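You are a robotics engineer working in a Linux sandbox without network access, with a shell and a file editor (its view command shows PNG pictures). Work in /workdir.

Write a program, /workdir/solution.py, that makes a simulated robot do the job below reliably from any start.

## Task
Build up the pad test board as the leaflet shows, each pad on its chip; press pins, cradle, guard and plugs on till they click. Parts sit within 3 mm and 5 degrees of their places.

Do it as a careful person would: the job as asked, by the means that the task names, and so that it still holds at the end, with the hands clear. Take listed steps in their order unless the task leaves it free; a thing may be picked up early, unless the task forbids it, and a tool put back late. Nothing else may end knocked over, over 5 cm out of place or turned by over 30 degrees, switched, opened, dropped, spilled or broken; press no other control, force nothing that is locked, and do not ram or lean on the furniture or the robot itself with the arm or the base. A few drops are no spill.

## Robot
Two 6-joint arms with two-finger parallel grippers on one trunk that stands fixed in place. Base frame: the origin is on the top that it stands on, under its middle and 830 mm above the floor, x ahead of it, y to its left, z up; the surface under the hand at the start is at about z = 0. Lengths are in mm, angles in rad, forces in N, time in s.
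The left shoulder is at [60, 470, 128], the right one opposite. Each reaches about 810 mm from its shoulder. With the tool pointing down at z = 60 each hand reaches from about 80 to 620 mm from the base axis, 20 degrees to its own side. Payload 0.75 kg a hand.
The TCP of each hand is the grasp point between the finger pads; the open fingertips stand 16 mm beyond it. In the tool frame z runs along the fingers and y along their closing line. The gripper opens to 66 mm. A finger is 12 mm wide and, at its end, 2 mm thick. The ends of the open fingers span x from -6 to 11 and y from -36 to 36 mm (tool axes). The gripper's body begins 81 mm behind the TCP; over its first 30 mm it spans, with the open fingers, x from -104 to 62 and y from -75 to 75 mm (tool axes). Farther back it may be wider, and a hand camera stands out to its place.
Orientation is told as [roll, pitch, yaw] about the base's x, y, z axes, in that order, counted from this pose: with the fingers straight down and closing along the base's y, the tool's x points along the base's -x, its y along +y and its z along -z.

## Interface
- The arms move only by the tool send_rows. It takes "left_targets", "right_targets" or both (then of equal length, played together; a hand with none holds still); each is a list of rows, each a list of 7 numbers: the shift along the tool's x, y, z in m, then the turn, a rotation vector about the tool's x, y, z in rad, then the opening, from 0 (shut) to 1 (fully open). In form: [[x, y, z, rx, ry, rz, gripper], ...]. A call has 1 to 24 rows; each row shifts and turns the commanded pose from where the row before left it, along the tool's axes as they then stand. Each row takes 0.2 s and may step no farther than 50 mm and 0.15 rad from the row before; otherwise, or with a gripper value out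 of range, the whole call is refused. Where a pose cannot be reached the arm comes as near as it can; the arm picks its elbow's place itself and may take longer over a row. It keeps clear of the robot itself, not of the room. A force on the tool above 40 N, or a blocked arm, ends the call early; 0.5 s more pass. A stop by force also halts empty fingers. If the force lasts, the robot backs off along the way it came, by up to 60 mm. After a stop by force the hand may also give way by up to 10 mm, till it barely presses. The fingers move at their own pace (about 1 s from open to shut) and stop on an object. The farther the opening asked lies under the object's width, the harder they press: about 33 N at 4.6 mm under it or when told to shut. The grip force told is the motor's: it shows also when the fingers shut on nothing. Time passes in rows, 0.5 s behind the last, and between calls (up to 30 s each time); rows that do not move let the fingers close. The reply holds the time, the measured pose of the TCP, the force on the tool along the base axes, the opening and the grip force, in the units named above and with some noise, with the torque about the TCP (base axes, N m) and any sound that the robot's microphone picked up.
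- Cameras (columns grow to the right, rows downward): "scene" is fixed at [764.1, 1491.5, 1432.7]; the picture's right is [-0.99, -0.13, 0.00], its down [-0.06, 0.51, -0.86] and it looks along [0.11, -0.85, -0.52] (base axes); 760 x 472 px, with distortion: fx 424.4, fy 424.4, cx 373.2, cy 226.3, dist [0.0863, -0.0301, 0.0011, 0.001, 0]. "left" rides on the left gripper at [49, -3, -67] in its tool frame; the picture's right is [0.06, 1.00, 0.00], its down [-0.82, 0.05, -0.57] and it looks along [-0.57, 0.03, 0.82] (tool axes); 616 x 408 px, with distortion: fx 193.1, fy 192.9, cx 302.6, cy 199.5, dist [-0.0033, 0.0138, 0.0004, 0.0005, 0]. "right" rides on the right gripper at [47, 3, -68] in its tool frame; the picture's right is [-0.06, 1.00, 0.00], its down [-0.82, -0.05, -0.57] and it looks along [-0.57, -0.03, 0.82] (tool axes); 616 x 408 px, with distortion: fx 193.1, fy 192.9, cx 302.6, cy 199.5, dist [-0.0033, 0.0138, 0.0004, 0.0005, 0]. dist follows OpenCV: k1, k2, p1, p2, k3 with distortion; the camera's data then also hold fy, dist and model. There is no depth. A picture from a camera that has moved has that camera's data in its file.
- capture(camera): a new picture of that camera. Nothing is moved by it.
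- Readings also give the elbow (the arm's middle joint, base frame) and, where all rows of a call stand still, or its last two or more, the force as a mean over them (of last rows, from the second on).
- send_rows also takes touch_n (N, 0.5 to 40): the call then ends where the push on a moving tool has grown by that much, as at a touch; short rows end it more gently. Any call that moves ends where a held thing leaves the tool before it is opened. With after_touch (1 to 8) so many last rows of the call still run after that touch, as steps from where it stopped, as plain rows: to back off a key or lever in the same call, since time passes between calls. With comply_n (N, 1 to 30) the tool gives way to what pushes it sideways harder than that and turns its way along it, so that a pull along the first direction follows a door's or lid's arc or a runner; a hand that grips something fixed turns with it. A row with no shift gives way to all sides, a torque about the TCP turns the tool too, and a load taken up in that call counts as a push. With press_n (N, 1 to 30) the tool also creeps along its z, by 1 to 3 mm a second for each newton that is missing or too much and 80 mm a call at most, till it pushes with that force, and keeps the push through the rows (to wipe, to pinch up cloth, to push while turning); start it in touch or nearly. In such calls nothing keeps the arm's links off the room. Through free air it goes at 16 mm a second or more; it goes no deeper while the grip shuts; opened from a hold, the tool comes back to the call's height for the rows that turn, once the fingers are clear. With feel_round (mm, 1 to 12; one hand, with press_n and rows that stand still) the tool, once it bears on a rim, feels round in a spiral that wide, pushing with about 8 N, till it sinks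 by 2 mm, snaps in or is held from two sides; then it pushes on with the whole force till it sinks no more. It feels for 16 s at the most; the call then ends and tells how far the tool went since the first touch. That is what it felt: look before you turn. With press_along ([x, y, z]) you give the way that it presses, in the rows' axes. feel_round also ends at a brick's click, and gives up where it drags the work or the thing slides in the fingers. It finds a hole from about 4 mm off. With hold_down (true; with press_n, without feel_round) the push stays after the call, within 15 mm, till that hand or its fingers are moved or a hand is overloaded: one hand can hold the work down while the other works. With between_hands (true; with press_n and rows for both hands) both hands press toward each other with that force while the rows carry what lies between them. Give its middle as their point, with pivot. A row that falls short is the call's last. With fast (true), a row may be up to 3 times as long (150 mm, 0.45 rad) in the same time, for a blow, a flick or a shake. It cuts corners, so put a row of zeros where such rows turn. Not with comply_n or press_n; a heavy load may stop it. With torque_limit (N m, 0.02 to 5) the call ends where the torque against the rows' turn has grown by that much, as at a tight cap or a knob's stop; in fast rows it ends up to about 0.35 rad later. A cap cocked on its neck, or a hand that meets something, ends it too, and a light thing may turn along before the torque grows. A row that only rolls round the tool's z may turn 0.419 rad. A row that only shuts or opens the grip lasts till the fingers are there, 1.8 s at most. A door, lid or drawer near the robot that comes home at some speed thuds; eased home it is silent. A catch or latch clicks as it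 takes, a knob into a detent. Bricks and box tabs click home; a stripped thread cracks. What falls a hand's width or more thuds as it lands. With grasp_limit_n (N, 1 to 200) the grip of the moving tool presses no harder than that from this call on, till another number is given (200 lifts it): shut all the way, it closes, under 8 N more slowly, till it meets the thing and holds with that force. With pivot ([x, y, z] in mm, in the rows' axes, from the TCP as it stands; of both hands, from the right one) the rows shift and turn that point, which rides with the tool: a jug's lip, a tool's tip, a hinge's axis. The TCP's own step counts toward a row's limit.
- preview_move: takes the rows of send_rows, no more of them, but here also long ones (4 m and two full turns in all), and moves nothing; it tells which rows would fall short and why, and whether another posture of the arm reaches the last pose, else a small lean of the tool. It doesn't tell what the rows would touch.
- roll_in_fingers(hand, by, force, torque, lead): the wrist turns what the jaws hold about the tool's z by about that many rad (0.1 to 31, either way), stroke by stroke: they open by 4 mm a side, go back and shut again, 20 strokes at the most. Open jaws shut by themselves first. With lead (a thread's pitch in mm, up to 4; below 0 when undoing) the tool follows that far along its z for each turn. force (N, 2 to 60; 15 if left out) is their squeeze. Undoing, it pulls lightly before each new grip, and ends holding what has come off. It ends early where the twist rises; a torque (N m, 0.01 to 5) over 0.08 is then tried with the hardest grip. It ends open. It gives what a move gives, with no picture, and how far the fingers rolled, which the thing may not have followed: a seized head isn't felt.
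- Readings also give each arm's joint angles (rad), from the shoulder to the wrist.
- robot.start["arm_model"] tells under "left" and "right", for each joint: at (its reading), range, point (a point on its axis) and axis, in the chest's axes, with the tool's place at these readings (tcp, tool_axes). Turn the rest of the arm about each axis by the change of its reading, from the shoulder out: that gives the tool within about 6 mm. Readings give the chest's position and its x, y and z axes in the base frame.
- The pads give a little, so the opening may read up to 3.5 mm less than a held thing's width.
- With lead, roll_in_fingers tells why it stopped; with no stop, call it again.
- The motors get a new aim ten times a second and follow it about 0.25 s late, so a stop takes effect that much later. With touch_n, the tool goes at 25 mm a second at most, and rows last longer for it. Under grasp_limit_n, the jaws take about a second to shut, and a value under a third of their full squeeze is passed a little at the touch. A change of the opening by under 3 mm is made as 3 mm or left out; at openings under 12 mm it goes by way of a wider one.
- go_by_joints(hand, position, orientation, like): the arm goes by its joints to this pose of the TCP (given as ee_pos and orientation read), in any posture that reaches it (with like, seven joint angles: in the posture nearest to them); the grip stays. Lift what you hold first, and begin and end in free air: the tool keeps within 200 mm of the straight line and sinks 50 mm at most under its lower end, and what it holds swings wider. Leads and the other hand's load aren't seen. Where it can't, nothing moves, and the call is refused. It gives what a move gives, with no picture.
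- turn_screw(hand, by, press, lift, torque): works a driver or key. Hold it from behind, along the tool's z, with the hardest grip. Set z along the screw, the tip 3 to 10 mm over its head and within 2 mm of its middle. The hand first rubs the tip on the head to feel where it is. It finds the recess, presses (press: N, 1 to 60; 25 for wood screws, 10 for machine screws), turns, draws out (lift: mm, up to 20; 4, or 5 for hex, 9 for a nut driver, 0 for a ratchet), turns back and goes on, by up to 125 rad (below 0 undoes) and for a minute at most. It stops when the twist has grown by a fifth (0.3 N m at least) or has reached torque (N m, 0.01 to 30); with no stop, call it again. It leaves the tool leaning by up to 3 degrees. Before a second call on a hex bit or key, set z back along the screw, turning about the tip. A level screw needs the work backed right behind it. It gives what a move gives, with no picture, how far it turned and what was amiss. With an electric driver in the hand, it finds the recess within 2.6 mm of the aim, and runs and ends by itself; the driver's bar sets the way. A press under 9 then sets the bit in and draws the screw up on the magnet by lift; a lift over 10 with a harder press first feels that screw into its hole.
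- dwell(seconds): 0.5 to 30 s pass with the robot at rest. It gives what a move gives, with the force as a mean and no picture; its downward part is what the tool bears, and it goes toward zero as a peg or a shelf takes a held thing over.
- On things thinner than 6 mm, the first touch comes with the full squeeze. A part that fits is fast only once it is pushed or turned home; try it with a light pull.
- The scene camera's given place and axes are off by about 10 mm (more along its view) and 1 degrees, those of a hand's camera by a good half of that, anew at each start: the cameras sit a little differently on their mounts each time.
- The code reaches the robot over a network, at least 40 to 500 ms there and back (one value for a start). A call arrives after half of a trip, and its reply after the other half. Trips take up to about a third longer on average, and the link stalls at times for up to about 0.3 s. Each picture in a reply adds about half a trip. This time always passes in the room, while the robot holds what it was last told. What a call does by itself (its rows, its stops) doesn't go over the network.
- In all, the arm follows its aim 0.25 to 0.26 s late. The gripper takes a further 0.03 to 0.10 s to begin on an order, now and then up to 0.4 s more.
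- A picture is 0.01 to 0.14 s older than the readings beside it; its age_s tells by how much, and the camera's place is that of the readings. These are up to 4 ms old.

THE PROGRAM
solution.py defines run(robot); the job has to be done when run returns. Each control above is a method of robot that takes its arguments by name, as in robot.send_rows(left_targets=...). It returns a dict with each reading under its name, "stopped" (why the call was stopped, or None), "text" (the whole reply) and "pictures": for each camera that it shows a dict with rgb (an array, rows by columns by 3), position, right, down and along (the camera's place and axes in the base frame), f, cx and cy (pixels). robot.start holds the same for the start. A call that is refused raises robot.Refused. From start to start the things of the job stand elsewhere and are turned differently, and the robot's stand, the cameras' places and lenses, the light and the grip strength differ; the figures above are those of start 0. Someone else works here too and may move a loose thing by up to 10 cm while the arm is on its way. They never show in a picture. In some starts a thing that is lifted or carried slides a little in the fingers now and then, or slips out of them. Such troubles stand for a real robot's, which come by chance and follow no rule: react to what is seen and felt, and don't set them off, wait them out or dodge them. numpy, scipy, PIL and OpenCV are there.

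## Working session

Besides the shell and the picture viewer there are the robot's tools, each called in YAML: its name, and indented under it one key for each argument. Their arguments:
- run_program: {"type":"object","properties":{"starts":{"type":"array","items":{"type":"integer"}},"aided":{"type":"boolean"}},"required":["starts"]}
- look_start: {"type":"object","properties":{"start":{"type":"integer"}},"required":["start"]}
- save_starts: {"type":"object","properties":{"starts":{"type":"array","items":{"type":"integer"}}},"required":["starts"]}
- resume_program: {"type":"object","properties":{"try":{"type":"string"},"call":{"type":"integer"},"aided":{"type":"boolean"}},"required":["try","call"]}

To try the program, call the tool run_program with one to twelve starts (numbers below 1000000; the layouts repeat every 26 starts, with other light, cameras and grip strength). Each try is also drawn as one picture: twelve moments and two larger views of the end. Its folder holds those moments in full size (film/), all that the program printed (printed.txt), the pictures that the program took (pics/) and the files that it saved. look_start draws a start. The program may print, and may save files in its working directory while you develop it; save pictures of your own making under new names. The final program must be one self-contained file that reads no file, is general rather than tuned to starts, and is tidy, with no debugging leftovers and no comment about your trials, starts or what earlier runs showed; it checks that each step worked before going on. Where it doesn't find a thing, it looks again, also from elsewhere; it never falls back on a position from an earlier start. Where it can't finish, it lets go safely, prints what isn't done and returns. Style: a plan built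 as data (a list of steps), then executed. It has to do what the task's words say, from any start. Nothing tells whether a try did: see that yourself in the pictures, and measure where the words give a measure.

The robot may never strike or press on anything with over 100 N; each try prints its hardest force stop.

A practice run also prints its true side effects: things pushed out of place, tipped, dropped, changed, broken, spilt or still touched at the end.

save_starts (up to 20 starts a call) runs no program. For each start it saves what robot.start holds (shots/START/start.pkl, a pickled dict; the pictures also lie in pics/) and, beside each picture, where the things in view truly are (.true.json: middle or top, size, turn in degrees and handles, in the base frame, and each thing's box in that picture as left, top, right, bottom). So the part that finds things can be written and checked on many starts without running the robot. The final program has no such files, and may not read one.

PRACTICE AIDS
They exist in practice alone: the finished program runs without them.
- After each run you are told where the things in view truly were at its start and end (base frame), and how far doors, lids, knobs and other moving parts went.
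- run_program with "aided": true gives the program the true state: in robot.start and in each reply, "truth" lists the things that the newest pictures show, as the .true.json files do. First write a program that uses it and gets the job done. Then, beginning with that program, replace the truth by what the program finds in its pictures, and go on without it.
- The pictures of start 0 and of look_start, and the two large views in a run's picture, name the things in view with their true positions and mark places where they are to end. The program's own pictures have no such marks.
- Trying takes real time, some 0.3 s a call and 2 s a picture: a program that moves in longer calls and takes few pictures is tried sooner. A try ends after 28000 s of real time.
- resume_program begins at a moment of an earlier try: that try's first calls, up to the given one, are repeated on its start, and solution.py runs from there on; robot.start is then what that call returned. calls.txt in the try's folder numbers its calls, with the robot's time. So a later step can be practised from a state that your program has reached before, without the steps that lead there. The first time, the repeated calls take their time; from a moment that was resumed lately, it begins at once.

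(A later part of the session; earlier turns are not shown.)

```bash
cd /workdir; cat x/dbg0.py x/dbg1.py; cat src/e_parts.py
```

```text
import pickle,time,sys,os,traceback
import numpy as np
np.set_printoptions(linewidth=200,suppress=True,precision=2)
class DBG: calls=0; now=0; truth={}; last=None; scene=None; views=[]
def _f(v):
    if isinstance(v,(float,np.floating)): return f'{v:.2f}'
    if isinstance(v,np.ndarray): return '['+' '.join(f'{x:.2f}'.rstrip('0').rstrip('.') if abs(x)<10 else f'{x:.0f}' for x in v.ravel())+']'
    return str(v)
def note(*a): print(f'  #{DBG.calls}',*map(_f,a),flush=True)
def heard(arm,reply):
    for l in reply['text'].split('\n'):
        if l.startswith('heard') or 'out of reach' in l: note('TEXT',arm.name,l[:120])
    if reply.get('stopped'): note('STOPPED',arm.name,str(reply['stopped'])[:140],arm.force)
TN={'heat sink':'heat sink','cradle':'fan cradle','guard':'fan guard','fan':'cooling fan','pin':'push pin','pad':'gap pad','plug':'sensor plug'}
def check_truth(thing):
    n=thing.kind.name; n=TN.get(n) or TN[n.split()[-1]]; T=[np.array(t['centre']) for t in DBG.truth.get(n,[])]
    if T:
        e=min((thing.centre-t for t in T),key=np.linalg.norm); note('  truth',thing.kind.name,thing.centre,'err',e,'tilt',int(np.degrees(np.arccos(thing.pose[2,2].clip(-1,1)))),'!!!' if np.linalg.norm(e)>8 else '')
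def keep(shots,kind,where,prior=None):
    DBG.views.append((DBG.calls,kind,where,[copy.copy(s) for s in shots])); DBG.views[-1][3][0].prior=prior
def trace(arm,*a):
    with open('trace.txt','a') as f: print(f'#{DBG.calls}',*map(_f,a),file=f)


class Spy:
    def __init__(s,robot): s.__dict__['r']=robot
    def __getattr__(s,k):
        f=getattr(s.r,k)
        if k in('start','Refused'): return f
        def g(**a):
            r=f(**a); DBG.calls+=1; DBG.last=r; DBG.now=r.get('time',DBG.now)
            for t in r.get('truth') or []:
                if 'size' in t: DBG.truth[t['name']]=[u for u in DBG.truth.get(t['name'],[]) if norm(np.subtract(u['centre'],t['centre']))>6]+[t]
            return r
        return g
def _shot_state(s):
    d=dict(s.__dict__); d['rgb']=cv2.imencode('.png',d['rgb'])[1]; d.pop('smooth'); d['free']=np.packbits(d['free'],1); d['blockers']=[]; return d
def _shot_load(s,d):
    s.__dict__.update(d); s.rgb=cv2.imdecode(d['rgb'],1); s.free=np.unpackbits(d['free'],1).astype(bool); s.smooth=cv2.GaussianBlur(s.rgb.astype(np.float32),(0,0),.6)
Shot.__getstate__=_shot_state; Shot.__setstate__=_shot_load
_G=globals()
class _P(pickle.Pickler):
    def persistent_id(s,o):
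        if isinstance(o,Spy): return 'robot'
        if isinstance(o,Kind):
            for k,v in _G.items():
                if v is o: return k
        if isinstance(o,type) and _G.get(o.__name__) is o and o.__module__==Arm.__module__: return o.__name__
class _U(pickle.Unpickler):
    robot=None
    def persistent_load(s,k): return _U.robot if k=='robot' else _G[k]
def dump(obj,path):
    with open(path,'wb') as f: _P(f,2).dump(obj)
def undump(path): return _U(open(path,'rb')).load()
def snapshot(scene,tag):
    o=scene.overview; scene.overview=[]
    for a in scene.arms: a.reply={k:v for k,v in a.reply.items() if k!='pictures'}
    dump((scene,DBG.calls),f'state_{tag}.pkl'); scene.overview=o
_carry_out=carry_out
def carry_out(scene,step):
    DBG.scene=scene; k=[i for i,s in enumerate(PLAN+TIDYING) if s is step]
    if k: snapshot(scene,k[0])
    t=time.time(); print(f'== {k} {step.what} call {DBG.calls} t={DBG.now:.0f}',flush=True); ok=_carry_out(scene,step); note('ok' if ok else 'FAILED',f'{time.time()-t:.0f}s'); return ok
_run=run
def run(robot):
    spy=_U.robot=Spy(robot)
    try:
        if RESUME and robot.start['time']>0:
            for name,step,steps in RESUME:
                f=f'/workdir/runs/{name}/state_{step}.pkl'; scene,DBG.calls=undump(f if os.path.exists(f) else f'/workdir/runs/{name}/state_end.pkl')
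                if all(norm(np.subtract(a.reply[a.name+'_ee_pos'],robot.start[a.name+'_ee_pos']))<8 for a in scene.arms): break
            else: raise Exception('no matching state')
            for a in scene.arms: a.__dict__={**dict(strain=np.zeros(6),aim=a.q+sag(a.q),failures=[]),**a.__dict__}
            scene.__dict__={**Scene(scene.arms).__dict__,**scene.__dict__}
            scene.assembly.__dict__={**BOARD.__dict__,**scene.assembly.__dict__}
            for k in steps:
                if not carry_out(scene,(PLAN+TIDYING)[k]): break
        else: _run(spy)
    except Exception: print(traceback.format_exc()[-900:])
    finally:
        if DBG.scene: snapshot(DBG.scene,'end')
        if DBG.views: dump(DBG.views,'views.pkl')
    if QUIET: print("-"*1990)


# ---------------------------------------------------------------- the parts

def finger_shape(opening):
    shape = Shape(1.2)
    for side in (-1, 1):
        near, far, root, back, shoulder = (np.array(
            [(8.35, -0.1, 16.35), (-1.37, -0.1, 16.38), (-18.1, 4.6, -30), (8.35, 2.04, 16.35),
             (13.6, 13.7, -10)]) + (0, opening / 2, 0)) * (1, side, 1)
        shape.line(near, far).line(far, root).line(back, shoulder)
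    return shape


def board_shape(pitch):
    shape = Shape(pitch).box(0, 0, 198.5, 114.3, 0, 17.7, "top").frame(0, 0, 180, 100, 19.6)
    for x, top in ((-36, 25.6), (0, 27.6), (36, 23.6)):
        shape.box(x, 12, 26, 26, 19.6, top, "top")
    for side in (-1, 1):
        for y in (-6, 30):
            shape.rod(side * 66, y, 10.5, 19.6, 31.1, "top sides").ring(side * 66, y, 4.2, 31.1)
        shape.rod(side * 74, 12, 5.9, 19.6, 40, "sides")
    for x in (-40, 0, 40):
        shape.rod(x, -39, 16, 19.6, 31.7).ring(x, -39, 4.4, 31.7)
    return shape


def pad_shape(pitch, thickness):
    return Shape(pitch).box(0, 0, 23.8, 23.8, 0.1, thickness - 0.1)


def sink_shape(pitch):
    shape = Shape(pitch).box(0, 0, 163.6, 55.6, 0, 6, "top foot")
    for side in (-1, 1):
        shape.ring(side * 74, 0, 6.8, 6).ring(side * 66, -18, 5.2, 6).ring(side * 66, 18, 5.2, 6)
        shape.box(0, side * 24, 89.6, 2.1, 6, 30, "top corners")
    shape.landmarks = len(shape.points)
    for y in range(-18, 19, 6):
        shape.box(0, y, 89.6, 2.1, 6, 30, "top")
    return shape


def cradle_shape(pitch):
    shape = Shape(pitch).frame(0, 0, 97, 57, 23).box(0, 0, 97, 57, 0, 15, "foot")
    for side in (-1, 1):
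        shape.frame(side * 22, 0, 41.5, 41.5, 23).frame(side * 22, 0, 41.5, 41.5, 15)
        shape.ring(side * 22, 0, 34, 15)
        shape.box(0, side * 24.6, 97, 7.8, 0, 23, "").box(side * 45.6, 0, 5.8, 57, 0, 23, "")
        shape.line((48.5, side * 28.5, 0), (48.5, side * 28.5, 23))
        shape.line((-48.5, side * 28.5, 0), (-48.5, side * 28.5, 23))
    return shape.box(0, 0, 2.5, 57, 0, 23, "")


def guard_shape(pitch):
    shape = Shape(pitch).box(0, 0, 92.6, 48.3, 0.3, 15).frame(0, 0, 86.5, 42.5, 15)
    shape.landmarks = len(shape.points)
    for bar in range(-5, 6):
        for side in (-1.2, 1.2):
            shape.line((bar * 7.22 + side, -21, 15), (bar * 7.22 + side, 21, 15))
    return shape


def fan_shape(pitch):
    return Shape(pitch).box(0, 0, 39.5, 39.5, 0.3, 19.8).ring(0, 0, 36.4, 19.8).ring(0, 0, 14.6, 20)


def pin_shape(pitch):
    shape = Shape(pitch, "dark rim", waist=29).rod(0, 0, 12.3, 30.1, 41.8, "sides").rod(0, 0, 6.6, 17.5, 28.5, "sides")
    shape.ring(0, 0, 13.6, 30.1).ring(0, 0, 13.4, 41.8)
    return shape.rod(0, 0, 9, 14.9, 17, "").rod(0, 0, 3.1, 1.5, 14.5, "sides")


def plug_shape(pitch, tone):
    return Shape(pitch, tone, waist=10).rod(0, 0, 12.6, 10.2, 31.7).rod(0, 0, 3.8, 1.5, 10.2, "sides")


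def tray_shape(pitch, length, rack, holes):
    shape = Shape(pitch).box(0, 0, length, 220, 0, 8, "top").box(0, 88, rack, 22, 8, 26.5, "top")
    for x in holes:
        shape.ring(x, 88, 4.5, 26.5)
    return shape


def leaflet_shape(pitch):
    shape = Shape(pitch).line((-210, -96, 2), (210, -96, 2)).line((-210, 57, 264), (210, 57, 264))
    for side in (-210, 210):
        shape.line((side, -96, 2), (side, 57, 264))
    for step in range(12):
        front = -96 + 12.75 * (step + 1)
        shape.box(0, (front + 62) / 2, 420, 62 - front, 0, 22 * (step + 1), "")
    return shape


def sign_shape(pitch):
    shape = Shape(pitch).line((-100, 0, 110), (100, 0, 110))
    for side in (-45, 45):
        shape.line((-100, side, 1), (100, side, 1))
        shape.line((-100, side, 1), (-100, 0, 110)).line((100, side, 1), (100, 0, 110))
    for step in range(4):
        shape.box(0, 0, 200, 67.5 - 21 * step, 0, 27 * (step + 1), "")
    return shape
```

```bash
cd /workdir; cat src/d_shot.py src/m_survey.py; sed -n 1,97p src/a_geom.py | grep -n "^def \|^[A-Z]" 
```

```text
# ---------------------------------------------------------------- pictures

Fit = namedtuple("Fit", "pose score count information")
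FINGER_RIM = np.array([(-18.1, 4.6, -30), (-1.4, 0, 16.4), (8.4, 0, 16.4), (8.4, 2, 16.4),
                       (13.6, 13.7, -10), (21, 24, -27)])


def camera_pose(picture):
    u, _, v = np.linalg.svd(np.array([picture["right"], picture["down"], picture["along"]]).T)
    return pose(u @ v, picture["position"])


class Shot:
    """One picture of a hand camera, with the arm's joint readings and opening at that moment."""

    def __init__(self, picture, arm):
        self.rgb = np.ascontiguousarray(picture["rgb"])
        self.arm, self.q, self.opening = arm, arm.q, arm.opening
        self.focal = np.array([picture["f"], picture.get("fy", picture["f"])])
        self.centre = np.array([picture["cx"], picture["cy"]])
        self.distortion = np.array(picture.get("dist", np.zeros(5)), float)
        self.smooth = cv2.GaussianBlur(self.rgb.astype(np.float32), (0, 0), 0.6)
        self.blockers = []
        self.refresh()

    def refresh(self):
        """Place the camera and mask the fingers, by what is now known about the arm."""
        self.tool = self.arm.link.forward(self.q)
        self.camera = self.tool @ self.arm.lens
        covered = np.zeros(self.rgb.shape[:2], np.uint8)
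        for side in (-1, 1):
            corners = (FINGER_RIM + (0, self.opening / 2, 0)) * (1, side, 1)
            rim = self.pixels(apply(inverse(self.arm.lens), corners))
            rim = np.vstack([rim[0] + 900 * unit(rim[0] - rim[1]), rim, rim[-1] + (900 * side, 0)])
            cv2.fillPoly(covered, [np.rint(np.vstack([rim, (900 * side, 2000)])).astype(np.int32)], 1)
        self.free = cv2.dilate(covered, np.ones((7, 7), np.uint8)) == 0

    def seen_in(self, frame):
        """The same picture, with its camera's place told in another frame."""
        view = copy.copy(self)
        view.camera, view.blockers = inverse(frame) @ self.camera, []
        return view

    def pixels(self, points):
        """Where points given in the camera's frame show."""
        k1, k2, p1, p2 = self.distortion[:4]
        depth = np.maximum(points[..., 2], 1e-3)
        x, y = np.clip(points[..., 0] / depth, -3, 3), np.clip(points[..., 1] / depth, -3, 3)
        r2 = x * x + y * y
        gain = 1 + k1 * r2 + k2 * r2 * r2
        bent = np.stack([x * gain + 2 * p1 * x * y + p2 * (r2 + 2 * x * x),
                         y * gain + p1 * (r2 + 2 * y * y) + 2 * p2 * x * y], -1)
        return bent * self.focal + self.centre

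    def project(self, points):
        return self.pixels(apply(inverse(self.camera), points))

    def rays(self, pixels):
        """The directions, in the camera's frame, in which pixels look."""
        pixels = np.asarray(pixels, float)
        rays = np.concatenate([(pixels - self.centre) / self.focal, pixels[..., :1] * 0 + 1], -1)
        for _ in range(12):
            rays[..., :2] += 0.8 * (pixels - self.pixels(rays)) / self.focal
        return rays

    def shows(self, pixels, margin=3):
        height, width = self.free.shape
        column, row = np.rint(pixels[..., 0]).astype(int), np.rint(pixels[..., 1]).astype(int)
        inside = (column >= margin) & (column < width - margin)
        inside &= (row >= margin) & (row < height - margin)
        return inside & self.free[np.clip(row, 0, height - 1), np.clip(column, 0, width - 1)]

    @staticmethod
    def sample(image, pixels):
        grid = pixels.astype(np.float32).reshape(-1, pixels.shape[-2], 2)
        values = cv2.remap(image, grid, None, cv2.INTER_LINEAR, borderMode=cv2.BORDER_REPLICATE)
        return values.reshape(pixels.shape[:-1] + image.shape[2:])

    def outline(self, shape, where):
        """The edge points of a part at this pose that the picture can show, and their directions."""
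        to_camera = inverse(self.camera) @ where
        points, tangents = shape.outline(inverse(to_camera)[:3, 3])
        seen = self.shows(self.pixels(apply(to_camera, points)))
        for other, place in self.blockers:
            back = inverse(place)
            seen &= ~other.hides(apply(back, self.camera[:3, 3]), apply(back @ where, points), -0.7)
        return points[seen], tangents[seen]

    def profiles(self, shape, where, steps):
        """For each edge point that shows: its height on the part, how it moves across its edge
        with a twist of the part, and the picture's contrast at each of the steps across."""
        points, tangents = self.outline(shape, where)
        if len(points) < 3:
            return np.zeros(0), np.zeros((0, 6)), np.zeros((0, len(steps)))
        to_camera = inverse(self.camera) @ where
        pixels = self.pixels(apply(to_camera, points))
        moves = np.stack([self.pixels(apply(to_camera, points + 0.01 * axis)) - pixels for axis in np.eye(3)], 1) / 0.01
        along = unit(np.einsum("ni,nij->nj", tangents, moves))
        normals = along[:, ::-1] * (-1, 1)
        slope = np.einsum("nij,nj->ni", moves, normals)
        line = pixels[:, None] + normals[:, None] * (steps[0] - 1.75 + 0.5 * np.arange(len(steps) + 7))[:, None]
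        colours = sum(self.sample(self.smooth, line + k * along[:, None]) for k in (-1, 0, 1)) / 3
        grey, change = colours.mean(2), colours[:, 5:-2] - colours[:, 2:-5]
        level, contrast = (grey[:, 3:-4] + grey[:, 4:-3]) / 2, norm(change, axis=2) / 2.6
        sides = np.abs(tangents[:, 2]) > 0.9
        if shape.tone == "light":
            contrast *= ~(sides & (points[:, 2] > shape.waist))[:, None] | (change.sum(2) < 0)
        if shape.tone == "dark rim":
            contrast[sides] = np.maximum((grey[:, :-7] + grey[:, 7:]) / 2 - level, 0)[sides]
        return points[:, 2], np.c_[slope, np.cross(points, slope)], contrast / (level + 25)


def gather(shots, shape, where, reach):
    """The edge profiles of a part in all the pictures, and the steps (pixels) at which they were taken."""
    steps = np.arange(-reach - 0.5, reach + 0.6, 0.5)
    return steps, *map(np.concatenate, zip(*(shot.profiles(shape or shot.only, where, steps) for shot in shots)))


def agreement(shape, heights, marks):
    """The mean of the marks (..., points), taken so that both halves of a waisted shape count."""
    if not (shape and shape.waist):
        return marks.mean(-1)
    halves = np.array([heights < shape.waist, heights >= shape.waist]).T
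    return np.sqrt(np.prod((marks @ halves + 0.5) / (halves.sum(0) + 1), -1))


def seek(shots, shape, guess, sigma, rng, reach):
    """The pose, among very many around the guess, at which the shape's edges lie on most contrast."""
    steps, heights, slope, contrast = gather(shots, shape, guess, reach)
    if len(slope) < 8:
        return guess
    marks = np.pad(contrast / (contrast + 0.06), ((0, 0), (1, 1)))
    twists, centre = np.zeros((1, 6)), shape.points.mean(0)
    for share in (0.8, 0.3, 0.12):
        jitter = rng.normal(size=(1200, 6)) * sigma * share
        jitter[:, :3] -= np.cross(jitter[:, 3:], centre)
        twists = np.vstack([twists, twists[rng.integers(len(twists), size=len(jitter))] + jitter])
        columns = np.clip(2 * (twists @ slope.T - steps[0]) + 1.5, 0, len(steps) + 1).astype(int)
        twists = twists[np.argsort(-agreement(shape, heights, marks[np.arange(len(slope)), columns]))[:25]]
    moved = from_twist(twists[0])
    moved[:3, 3] += centre + np.cross(twists[0, 3:], centre) - moved[:3, :3] @ centre
    return guess @ moved


def fit_shape(shots, shape, guess, sigma, reaches=(6, 4, 2.5, 1.5), start=None):
    """The pose near guess (sigma: how near, as a twist) where the shape's edges meet the pictures'."""
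    where, prior = guess if start is None else start, np.eye(6)
    prior[:3, 3:] = np.cross(np.eye(3), shape.points.mean(0)).T if shape else 0
    prior = prior.T @ np.diag(1 / np.square(sigma)) @ prior
    for reach in reaches:
        steps, heights, slope, contrast = gather(shots, shape, where, reach)
        if not len(slope):
            return Fit(where, 0.0, 0, np.zeros((6, 6)))
        before, middle, after = contrast[:, :-2], contrast[:, 1:-1], contrast[:, 2:]
        peaks = middle * (middle >= before) * (middle > after)
        nearness = np.exp(-0.7 * (steps[1:-1] / reach) ** 2)
        index = np.arange(len(peaks)), (np.minimum(peaks, 0.25) ** 0.7 * nearness).argmax(1)
        bend = np.maximum(2 * middle[index] - before[index] - after[index], 1e-9)
        offset = steps[1:-1][index[1]] + 0.25 * np.clip((after[index] - before[index]) / bend, -1, 1)
        clear = ramp(peaks[index], 0.015, 0.065)
        drift, step = to_twist(inverse(guess) @ where), np.zeros(6)
        for scale in (1.0, 0.6, 0.4, 0.3, 0.3):
            weight = clear / (1 + ((offset - slope @ step) / max(scale * reach, 0.6)) ** 2) ** 2
            information = slope.T @ (slope * weight[:, None])
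            step = np.linalg.solve(information + prior, slope.T @ (weight * offset) - prior @ drift)
        where = where @ from_twist(step)
    marks = clear * np.exp(-0.5 * ((offset - slope @ step) / 0.7) ** 2)
    return Fit(where, float(agreement(shape, heights, marks)), len(marks), information)


# ---------------------------------------------------------------- getting the bearings

def overlook(scene):
    """Pictures of the whole bench from both hands, whose cameras are placed on the way."""
    for arm in scene.arms:
        arm.follow(np.linspace(arm.q, at_height(arm.link, arm.q, max(320, arm.tool[2, 3])), 6)[1:], 0)
    for arm in scene.arms:
        sweep(arm, lookout(arm, *LOOKOUTS[0]))
    shots = []
    for arm in scene.arms:
        placed = False
        for place in LOOKOUTS:
            sweep(arm, lookout(arm, *place))
            shots.append(arm.look())
            if not placed:
                arm.grip(20)
                placed = find_lens(arm, [shots[-1], arm.look()])
                arm.grip(OPEN)
        sweep(arm, lookout(arm, *LOOKOUTS[0]))
        if not placed:
            raise Setback(f"the {arm.name} camera doesn't show the fingers")
    for shot in shots:
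        shot.refresh()
    return shots


def get_bearings(scene):
    """Find the board, the trays and the leaflet, and learn how each arm differs from its readings."""
    scene.overview += overlook(scene)
    scene.find_board(scene.overview)
    if not scene.board:
        raise Setback("the board isn't to be seen")
    scene.calibrate(scene.overview, (8,))
    scene.find_furniture(scene.overview)
    for arm in scene.arms:
        for distance in np.linspace(340, 230, 8):
            scene.overview += look_at(scene, arm, scene.board.centre, distance, [scene.board], anyhow=True)
        park(scene, arm)
    scene.find_board(scene.overview)
    scene.calibrate(scene.overview, (8, 3))
    scene.find_furniture(scene.overview)
    for kind in (SINK_TRAY, FAN_TRAY, LEAFLET):
        if not scene.of(kind):
            raise Setback(f"the {kind.name} isn't to be seen")


# ---------------------------------------------------------------- the leaflet

LEAFLET_HOLD = shift(0, 57, 264) @ turn("x", -30.3 * DEG) @ shift(z=-12) @ pose(DOWNWARD)
LEAFLET_LIFT = 55


def find_leaflet(scene, arm):
    """Look at the leaflet from above and note where it stands; False if it isn't near where it was."""
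    leaflet, = scene.of(LEAFLET)
    shots = []
    for x in (-170, 170, 0):
        shots += look_at(scene, arm, apply(leaflet.pose, (x, 20, 200)), 260, [leaflet])
    scene.screen(shots, leaflet)
    fit = best_fit(shots, LEAFLET, [leaflet.pose], spread((25, 25, 0.01), (0.01, 0.01, 6)), scene.rng, 8, 40, 0.5)
    note("leaflet", fit.score, fit.count, to_twist(inverse(leaflet.pose) @ fit.pose) / spread(1, 1))  #D
    found = fit.score > 0.25 and paper_share(shots, fit.pose) > 0.6
    if found:
        leaflet.pose = flat(*fit.pose[:2, 3], 0, heading(fit.pose))
    return found


def leaflet_way(scene, arm, goal):
    """The least gap, and the leaflet's poses, on its best way round the arm's turret to goal."""
    leaflet, = scene.of(LEAFLET)
    axis = shift(*arm.link.stand[:2, 3])
    start, end = (inverse(axis) @ shift(z=LEAFLET_LIFT) @ where for where in (leaflet.pose, goal))
    swing = np.diff([np.arctan2(where[1, 3], where[0, 3]) for where in (start, end)])[0]
    ways = []
    for inward in (0, 15, 30, 45, -15):
        drawn = shift(*-inward * unit(start[:2, 3])) @ start
        round_ = [turn("z", angle) @ drawn for angle in np.linspace(0, swing, int(abs(swing) / 0.05) + 2)]
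        way = axis @ np.vstack([between(start, drawn, 12), round_, between(round_[-1], end, 12)])
        skin = LEAFLET.skin @ np.swapaxes(way[:, :3, :3], 1, 2) + way[:, None, :3, 3]
        gap = min(gaps(thing.kind.solids, thing.pose, skin, np.zeros(skin.shape[1]))[2:-2].min(initial=60)
                  for thing in scene.of(POST, SIGN))
        ways.append((min(gap, norm(skin[..., :2] - axis[:2, 3], axis=2).min() - 70, 25), way))
    return max(ways, key=lambda pair: pair[0])


def carry_leaflet(scene, arm, goal):
    """Take the leaflet by its top edge and stand it at goal."""
    leaflet, = scene.of(LEAFLET)
    make_way(scene, arm)
    for _ in range(5):
        if not find_leaflet(scene, arm):
            scene.things.remove(leaflet)
            shots = [shot for place in OUTER_LOOKOUTS + LOOKOUTS[:6] for shot in [look_from(arm, place)]]
            scene.pick_out(shots, PlanView(shots, (-500, -1000), (700, 1000), 5, scene), LEAFLET, 14)
            leaflet, = scene.of(LEAFLET) or [leaflet]
            scene.things = [thing for thing in scene.things if thing is not leaflet] + [leaflet]
            continue
        miss = to_twist(inverse(goal) @ leaflet.pose)
        if norm(miss[:3]) < 22 and norm(miss[3:]) < 8 * DEG:
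            return park(scene, arm)
        gap, way = leaflet_way(scene, arm, goal)
        hold = min((LEAFLET_HOLD, LEAFLET_HOLD @ turn("z", np.pi)),
                   key=lambda each: abs(arm.link.solve(leaflet.pose @ each)[0][5]))
        note("way", gap, arm.link.solve(leaflet.pose @ hold)[0])  #D
        arm.grip(OPEN)
        go(scene, arm, arm.link.solve(leaflet.pose @ hold @ shift(z=-75))[0])
        if not arm.line(leaflet.pose @ hold, 6):
            arm.line(leaflet.pose @ hold @ shift(z=-75), 15)
            continue
        arm.settle(leaflet.pose @ hold, FINGERTIP, across=2, tries=3)
        arm.grip(0)
        note("gripped", arm.opening, arm.force)  #D
        if arm.opening > 1 and arm.line(way[0] @ hold, 8) and arm.follow(arm.link.solve(way @ hold)[0]):
            arm.settle(way[-1] @ hold, FINGERTIP, across=3, tries=3)
        reached = arm.tool @ inverse(hold)
        leaflet.pose = flat(*reached[:2, 3], 0, heading(reached))
        if arm.opening > 1:
            arm.line(shift(z=6) @ leaflet.pose @ hold, 6)
            arm.lower(leaflet.pose @ hold, FINGERTIP, 8, -3)
            arm.relax()
        note("set", arm.opening, arm.force, arm.tool[:3, 3] - (goal @ hold)[:3, 3])  #D
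        arm.grip(OPEN)
        arm.line(arm.tool @ shift(z=-75), 15)
    raise Setback("the leaflet doesn't stand where it should")


def look_from(arm, place):
    arm.follow(np.linspace(arm.q, at_height(arm.link, arm.q, max(310, arm.tool[2, 3])), 6)[1:], 0)
    sweep(arm, lookout(arm, *place))
    return arm.look()


def set_leaflet_aside(scene):
    """If the leaflet stands between an arm and the parts, stand it on the bare top beside that arm."""
    leaflet, = scene.of(LEAFLET)
    home = leaflet.pose if scene.leaflet_home is None else scene.leaflet_home
    arm = scene.nearest_arm(home[:3, 3])
    axis = shift(*arm.link.stand[:2, 3])
    if norm(home[:2, 3] - axis[:2, 3]) > 400:
        return
    make_way(scene, arm)
    shots = [look_from(arm, place) for place in OUTER_LOOKOUTS]
    plan = PlanView(shots, axis[:2, 3] - 750, axis[:2, 3] + 750, 5, scene)
    scene.things += [Thing(SIGN, where) for score, where in plan.suggest(SIGN, scene.of(SIGN), 1, 0) if score > 0.25]
    for swing in (125, 135, 115, 145, 105):
        goal = axis @ turn("z", -arm.link.side * swing * DEG) @ inverse(axis) @ home
        note("aside", swing, plan.clutter(LEAFLET, goal), leaflet_way(scene, arm, goal)[0])  #D
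        if plan.clutter(LEAFLET, goal) < 0.015 and leaflet_way(scene, arm, goal)[0] > 0:
            scene.leaflet_home = home
            return carry_leaflet(scene, arm, goal)
    park(scene, arm)


def put_leaflet_back(scene):
    if scene.leaflet_home is not None:
        carry_leaflet(scene, scene.nearest_arm(scene.leaflet_home[:3, 3]), scene.leaflet_home)
        scene.leaflet_home = None
15:UP = np.array([0.0, 0.0, 1.0])
16:DOWNWARD = np.diag([-1.0, 1.0, -1.0])
17:DEG = np.pi / 180
21:def unit(v):
25:def pose(rotation=np.eye(3), position=(0, 0, 0)):
31:def shift(x=0.0, y=0.0, z=0.0):
35:def rotvec(vector):
39:def turn(axis, angle):
43:def inverse(t):
47:def from_twist(twist):
51:def to_twist(t):
55:def apply(t, points):
59:def heading(t):
63:def flat(x, y, z, yaw):
67:def along(position, axis):
73:def wrap(angle):
77:def ramp(value, low, high):
81:def spread(millimetres, degrees):
86:def lattice(*spans):
91:def between(start, end, pace):
```

```bash
cd /workdir; cat src/g_calib.py | sed -n 1,60p; cat x/sub.py; cat runs/049_start2/printed.txt | sed -n 1,400p | cut -c1-190 | awk '/== \[6\]/,/== \[8\]/'
```

```text
# ---------------------------------------------------------------- calibration

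def whitening(information, millimetres, degrees):
    """The matrix that scales a fit's error to unit noise, with an allowance for the model's flaws."""
    covariance = np.linalg.inv(information / 2 + 1e-9 * np.eye(6))
    return np.linalg.cholesky(np.linalg.inv(covariance + np.diag(spread(millimetres, degrees) ** 2))).T


def find_lens(arm, shots):
    """Place the camera on its hand from pictures of the fingers; True if they fit."""
    rng, arm.lens = np.random.default_rng(0), arm.mount
    views = []
    for shot in shots:
        view = shot.seen_in(shot.camera)
        view.free, view.only = np.ones_like(shot.free), finger_shape(shot.opening)
        views.append(view)
    nominal, sigma = inverse(arm.mount), spread(8, 0.6)
    best = Fit(nominal, 0, 0, None)
    for attempt in range(300):
        start = nominal @ shift(*rng.normal(size=3) * min(attempt, 7))
        fit = fit_shape(views, None, nominal, sigma, (10, 7, 4, 2.5, 1.5), start)
        best = max(best, fit, key=lambda f: f.score)
        if best.score > 0.85 and attempt > 5:
            break
    arm.lens = inverse(best.pose)
    arm.lens_fit = (arm.lens, whitening(best.information, 0.1, 0.05))
    return best.score > 0.6


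def adjust(arms, sightings):
    """Set the arms' offsets, and the places of the things sighted, so that all sightings agree."""
    things = list(dict.fromkeys(thing for _, thing, _, _ in sightings))
    places = np.array([(*thing.pose[:2, 3], heading(thing.pose)) for thing in things])
    sigma = np.r_[[1.2] * 3, [3.5 * DEG] * 6, spread(8, 0.6), spread((4, 4, 2), (0.5, 0.5, 0.1))]
    sigma = np.r_[np.tile(sigma, len(arms)), np.tile((60, 60, 0.3), len(things))]
    groups = [[np.array(column) for column in zip(*(
        (shot.q, things.index(thing), seen, weight) for shot, thing, seen, weight in sightings if shot.arm is arm))]
        for arm in arms]

    def errors(x):
        result = [x / sigma]
        own, moves = np.split(x, [-3 * len(things)])
        for thing, (px, py, yaw) in zip(things, places + moves.reshape(-1, 3)):
            thing.pose = flat(px, py, 0, yaw)
        poses = np.array([thing.pose for thing in things])
        for arm, group, values in zip(arms, groups, own.reshape(len(arms), -1)):
            arm.link.tip, arm.link.offsets = values[:3], values[3:9]
            arm.lens = arm.mount @ from_twist(values[9:15])
            arm.link.stand = arm.told.stand @ from_twist(values[15:])
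            result.append(arm.lens_fit[1] @ to_twist(arm.lens @ inverse(arm.lens_fit[0])))
            if group:
                q, index, seen, weight = group
                miss = np.linalg.inv(arm.link.forward(q) @ arm.lens @ seen) @ poses[index]
                result.append(np.einsum("nij,nj->ni", weight, to_twist(miss)).ravel())
        return np.concatenate(result)

    start = [np.r_[arm.link.tip, arm.link.offsets, to_twist(inverse(arm.mount) @ arm.lens),
                   to_twist(inverse(arm.told.stand) @ arm.link.stand)] for arm in arms]
def sub(f,a,b,n=1):
    f=f if '/' in f else __import__('glob').glob(f'/workdir/src/{f}*.py')[0]
    s=open(f).read(); assert a in s,(f,a); open(f,'w').write(s.replace(a,b) if n==0 else s.replace(a,b,n))
== [6] set the heat sink on the pads call 480 t=902
  #482 move heat sink Move left 0.02 True
  #490 approach heat sink [0.77]
  #490   truth heat sink [284 268 24] err [6.73 -4.7 1.5] tilt 0 !!!
  #490 then Move 0.02 True
  #500 at -0.52 [0.27 -0.64 0.52] 0.66 62 [-3.9 4.4 -3]
  #501 shut 49.60
  #509 held 0.70 0.70 1268 [0.32 0.34 -0.31 1.2 -1.16 0.07] [0.32 0.36 -0.32 1.26 -1.17 0.07]
  #509   taken False [0.31 0.34 -0.31 1.2 -1.16 0.07]
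  #509 board 0.60 371 [-0.52 0.18 -0.25 0.01 -0.2 0.49]
  #513 over [0.23 -0.32 0.23]
  #521 over [-0.17 -0.19 0.39]
  #532 in [0 0] 0.76 [0.25 -0.07 0.76]
  #542 board 0.83 733 [0.26 -0.23 0.08 0.32 -0.17 -0.22]
  #542 mounted 0.81 1533 [-0.3 0.14 0.28 0.01 0.1 -0.01]
  #542 ok 58s
== [7] press the first pin in call 542 t=990
  #544 move pin Move left 0.70 True
  #552 approach pin [0.73 0.4 0]
  #552   truth pin [159 181 15] err [6.28 -2.67 2.56] tilt 78 
  #552 then Move 0.69 True
  #560 at -0.78 [-0.05 0.49 0.86] 28.34 25 [-2.7 4.8 -0.9]
  #561 shut 12.30
  #570 held 0.63 0.66 118 [4.84 -0.03 -0.87 0.36 0.12 0] [2.61 0.19 -1.43 1.41 5.06 -0]
  #570   taken False [0.23 -0.27 -0.01 0.36 0.12 0]
  #570 board 0.74 526 [-0.59 0.55 0.54 0.31 0.31 0.09]
  #575 over [-0.49 0.31 -0.05]
  #578 over [-0.19 -0.27 0.64]
  #581 in [0 0] 14.26 [-0.11 -0.84 14]
  #590 held 0.64 0.66 118 [5.04 0.06 -0.91 0.45 0.15 0] [4.89 0.38 -0.93 1.44 0.29 -0]
  #590   taken False [0.21 -0.2 -0.01 0.45 0.15 0]
  #590 board 0.73 553 [0.05 -0.35 -0.15 0.06 0.25 -0.16]
  #592 over [-0.42 -0.31 0.03]
  #597 over [0.03 -0.22 -0.49]
  #601 in [0 0] 13.92 [-0.16 -0.17 14]
  #606 over [0.63 0.03 0.52]
  #617 over [0.2 0.05 -0.32]
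  #626 in [-1.4 0] 4.07 [0.02 0.04 4.07]
  #632 TEXT left heard: snap
  #632 pushed 0.66 1 [4.8 -6.5 12] [-0.11 0.17 0.66]
  #642 board 0.76 556 [0.38 0.09 0.34 0.06 -0.57 0.59]
  #642 mounted 0.56 164 [-0.14 0.53 0.02 0.01 -0.03 -0]
  #642 ok 116s
== [8] press the second pin in call 642 t=1132
```

```bash
cd /workdir; sed -n 60,98p src/g_calib.py; grep -n "def best_fit" -A22 src/*.py | cut -d- -f3- | head -30; grep -n "def distinct" -A12 src/*.py | cut -d- -f3-
```

```text
                   to_twist(inverse(arm.told.stand) @ arm.link.stand)] for arm in arms]
    errors(least_squares(errors, np.concatenate([*start, 0 * places.ravel()]), loss="soft_l1", f_scale=2,
                         x_scale=sigma, ftol=1e-5).x)


def best_fit(shots, kind, guesses, sigma, rng, tries, reach=8, enough=0.75):
    """The best fit from repeated searches around the guesses."""
    fits = []
    for _ in range(tries):
        for guess in guesses:
            start = seek(shots, kind.sketch, guess, sigma, rng, reach)
            start = seek(shots, kind.sketch, start, sigma / 3, rng, reach // 2)
            fits.append(fit_shape(shots, kind.shape, guess, 2 * sigma, (2.5, 2, 1.5), start))
        best = max(fits, key=lambda fit: fit.score * fit.count ** 0.2)
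        if best.score > enough:
            break
    return best


def sight(shot, thing, guesses, doubt, rng):
    """A sighting of a thing in one picture, for adjust; None if the thing doesn't show well."""
    fit = best_fit([shot], thing.kind, guesses, spread(doubt, doubt / 4), rng, int(doubt / 2), 4 + doubt, 0.65)
    if fit.score > 0.55 and fit.count > 0.3 * len(thing.kind.shape.points):
        return shot, thing, inverse(shot.camera) @ fit.pose, whitening(fit.information, 0.5, 0.25)


def green_patches(shot):
    """Poses of the board that would explain a green patch of its size in the picture."""
    green = np.uint8(colour_match((105, 175, 0.2), shot.smooth) * shot.free > 0.5)
    guesses = []
    for contour in cv2.findContours(cv2.morphologyEx(green, cv2.MORPH_CLOSE, np.ones((5, 5))),
                                    cv2.RETR_EXTERNAL, cv2.CHAIN_APPROX_SIMPLE)[0]:
        rays, eye = shot.rays(contour[:, 0]) @ shot.camera[:3, :3].T, shot.camera[:3, 3]
        if cv2.contourArea(contour) < 300 or unit(rays)[:, 2].max() > -0.3:
            continue
        middle, sides, angle = cv2.minAreaRect(np.float32(eye[:2] + rays[:, :2] * (19.6 - eye[2]) / rays[:, 2:]))
        if 145 < max(sides) < 225 and 75 < min(sides) < 130:
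            guesses += [flat(*middle, 0, (angle + 90 * (sides[1] > sides[0]) + half) * DEG) for half in (0, 180)]
    return guesses
src/g_calib.py:65:def best_fit(shots, kind, guesses, sigma, rng, tries, reach=8, enough=0.75):
    """The best fit from repeated searches around the guesses."""
    fits = []
    for _ in range(tries):
        for guess in guesses:
            start = seek(shots, kind.sketch, guess, sigma, rng, reach)
            start = seek(shots, kind.sketch, start, sigma / 3, rng, reach // 2)
            fits.append(fit_shape(shots, kind.shape, guess, 2 * sigma, (2.5, 2, 1.5), start))
        best = max(fits, key=lambda fit: fit.score * fit.count ** 0.2)
        if best.score > enough:
            break
    return best


def sight(shot, thing, guesses, doubt, rng):
    """A sighting of a thing in one picture, for adjust; None if the thing doesn't show well."""
    fit = best_fit([shot], thing.kind, guesses, spread(doubt, doubt / 4), rng, int(doubt / 2), 4 + doubt, 0.65)
    if fit.score > 0.55 and fit.count > 0.3 * len(thing.kind.shape.points):
        return shot, thing, inverse(shot.camera) @ fit.pose, whitening(fit.information, 0.5, 0.25)


def green_patches(shot):
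    """Poses of the board that would explain a green patch of its size in the picture."""
src/i_plan.py:114:def distinct(found, points, apart, count):
    """The best of the scored poses that carry the points to different places."""
    kept, places = [], np.zeros((0, len(points), 3))
    for score, where in sorted(found, key=lambda pair: -pair[0]):
        place = apply(where, points)
        if len(kept) < count and (norm(places - place, axis=2).max(1) > apart).all():
            kept, places = kept + [(score, where)], np.vstack([places, [place]])
    return kept


def correlate(image, kernel):
    return cv2.filter2D(image, -1, kernel, borderType=cv2.BORDER_CONSTANT)
```

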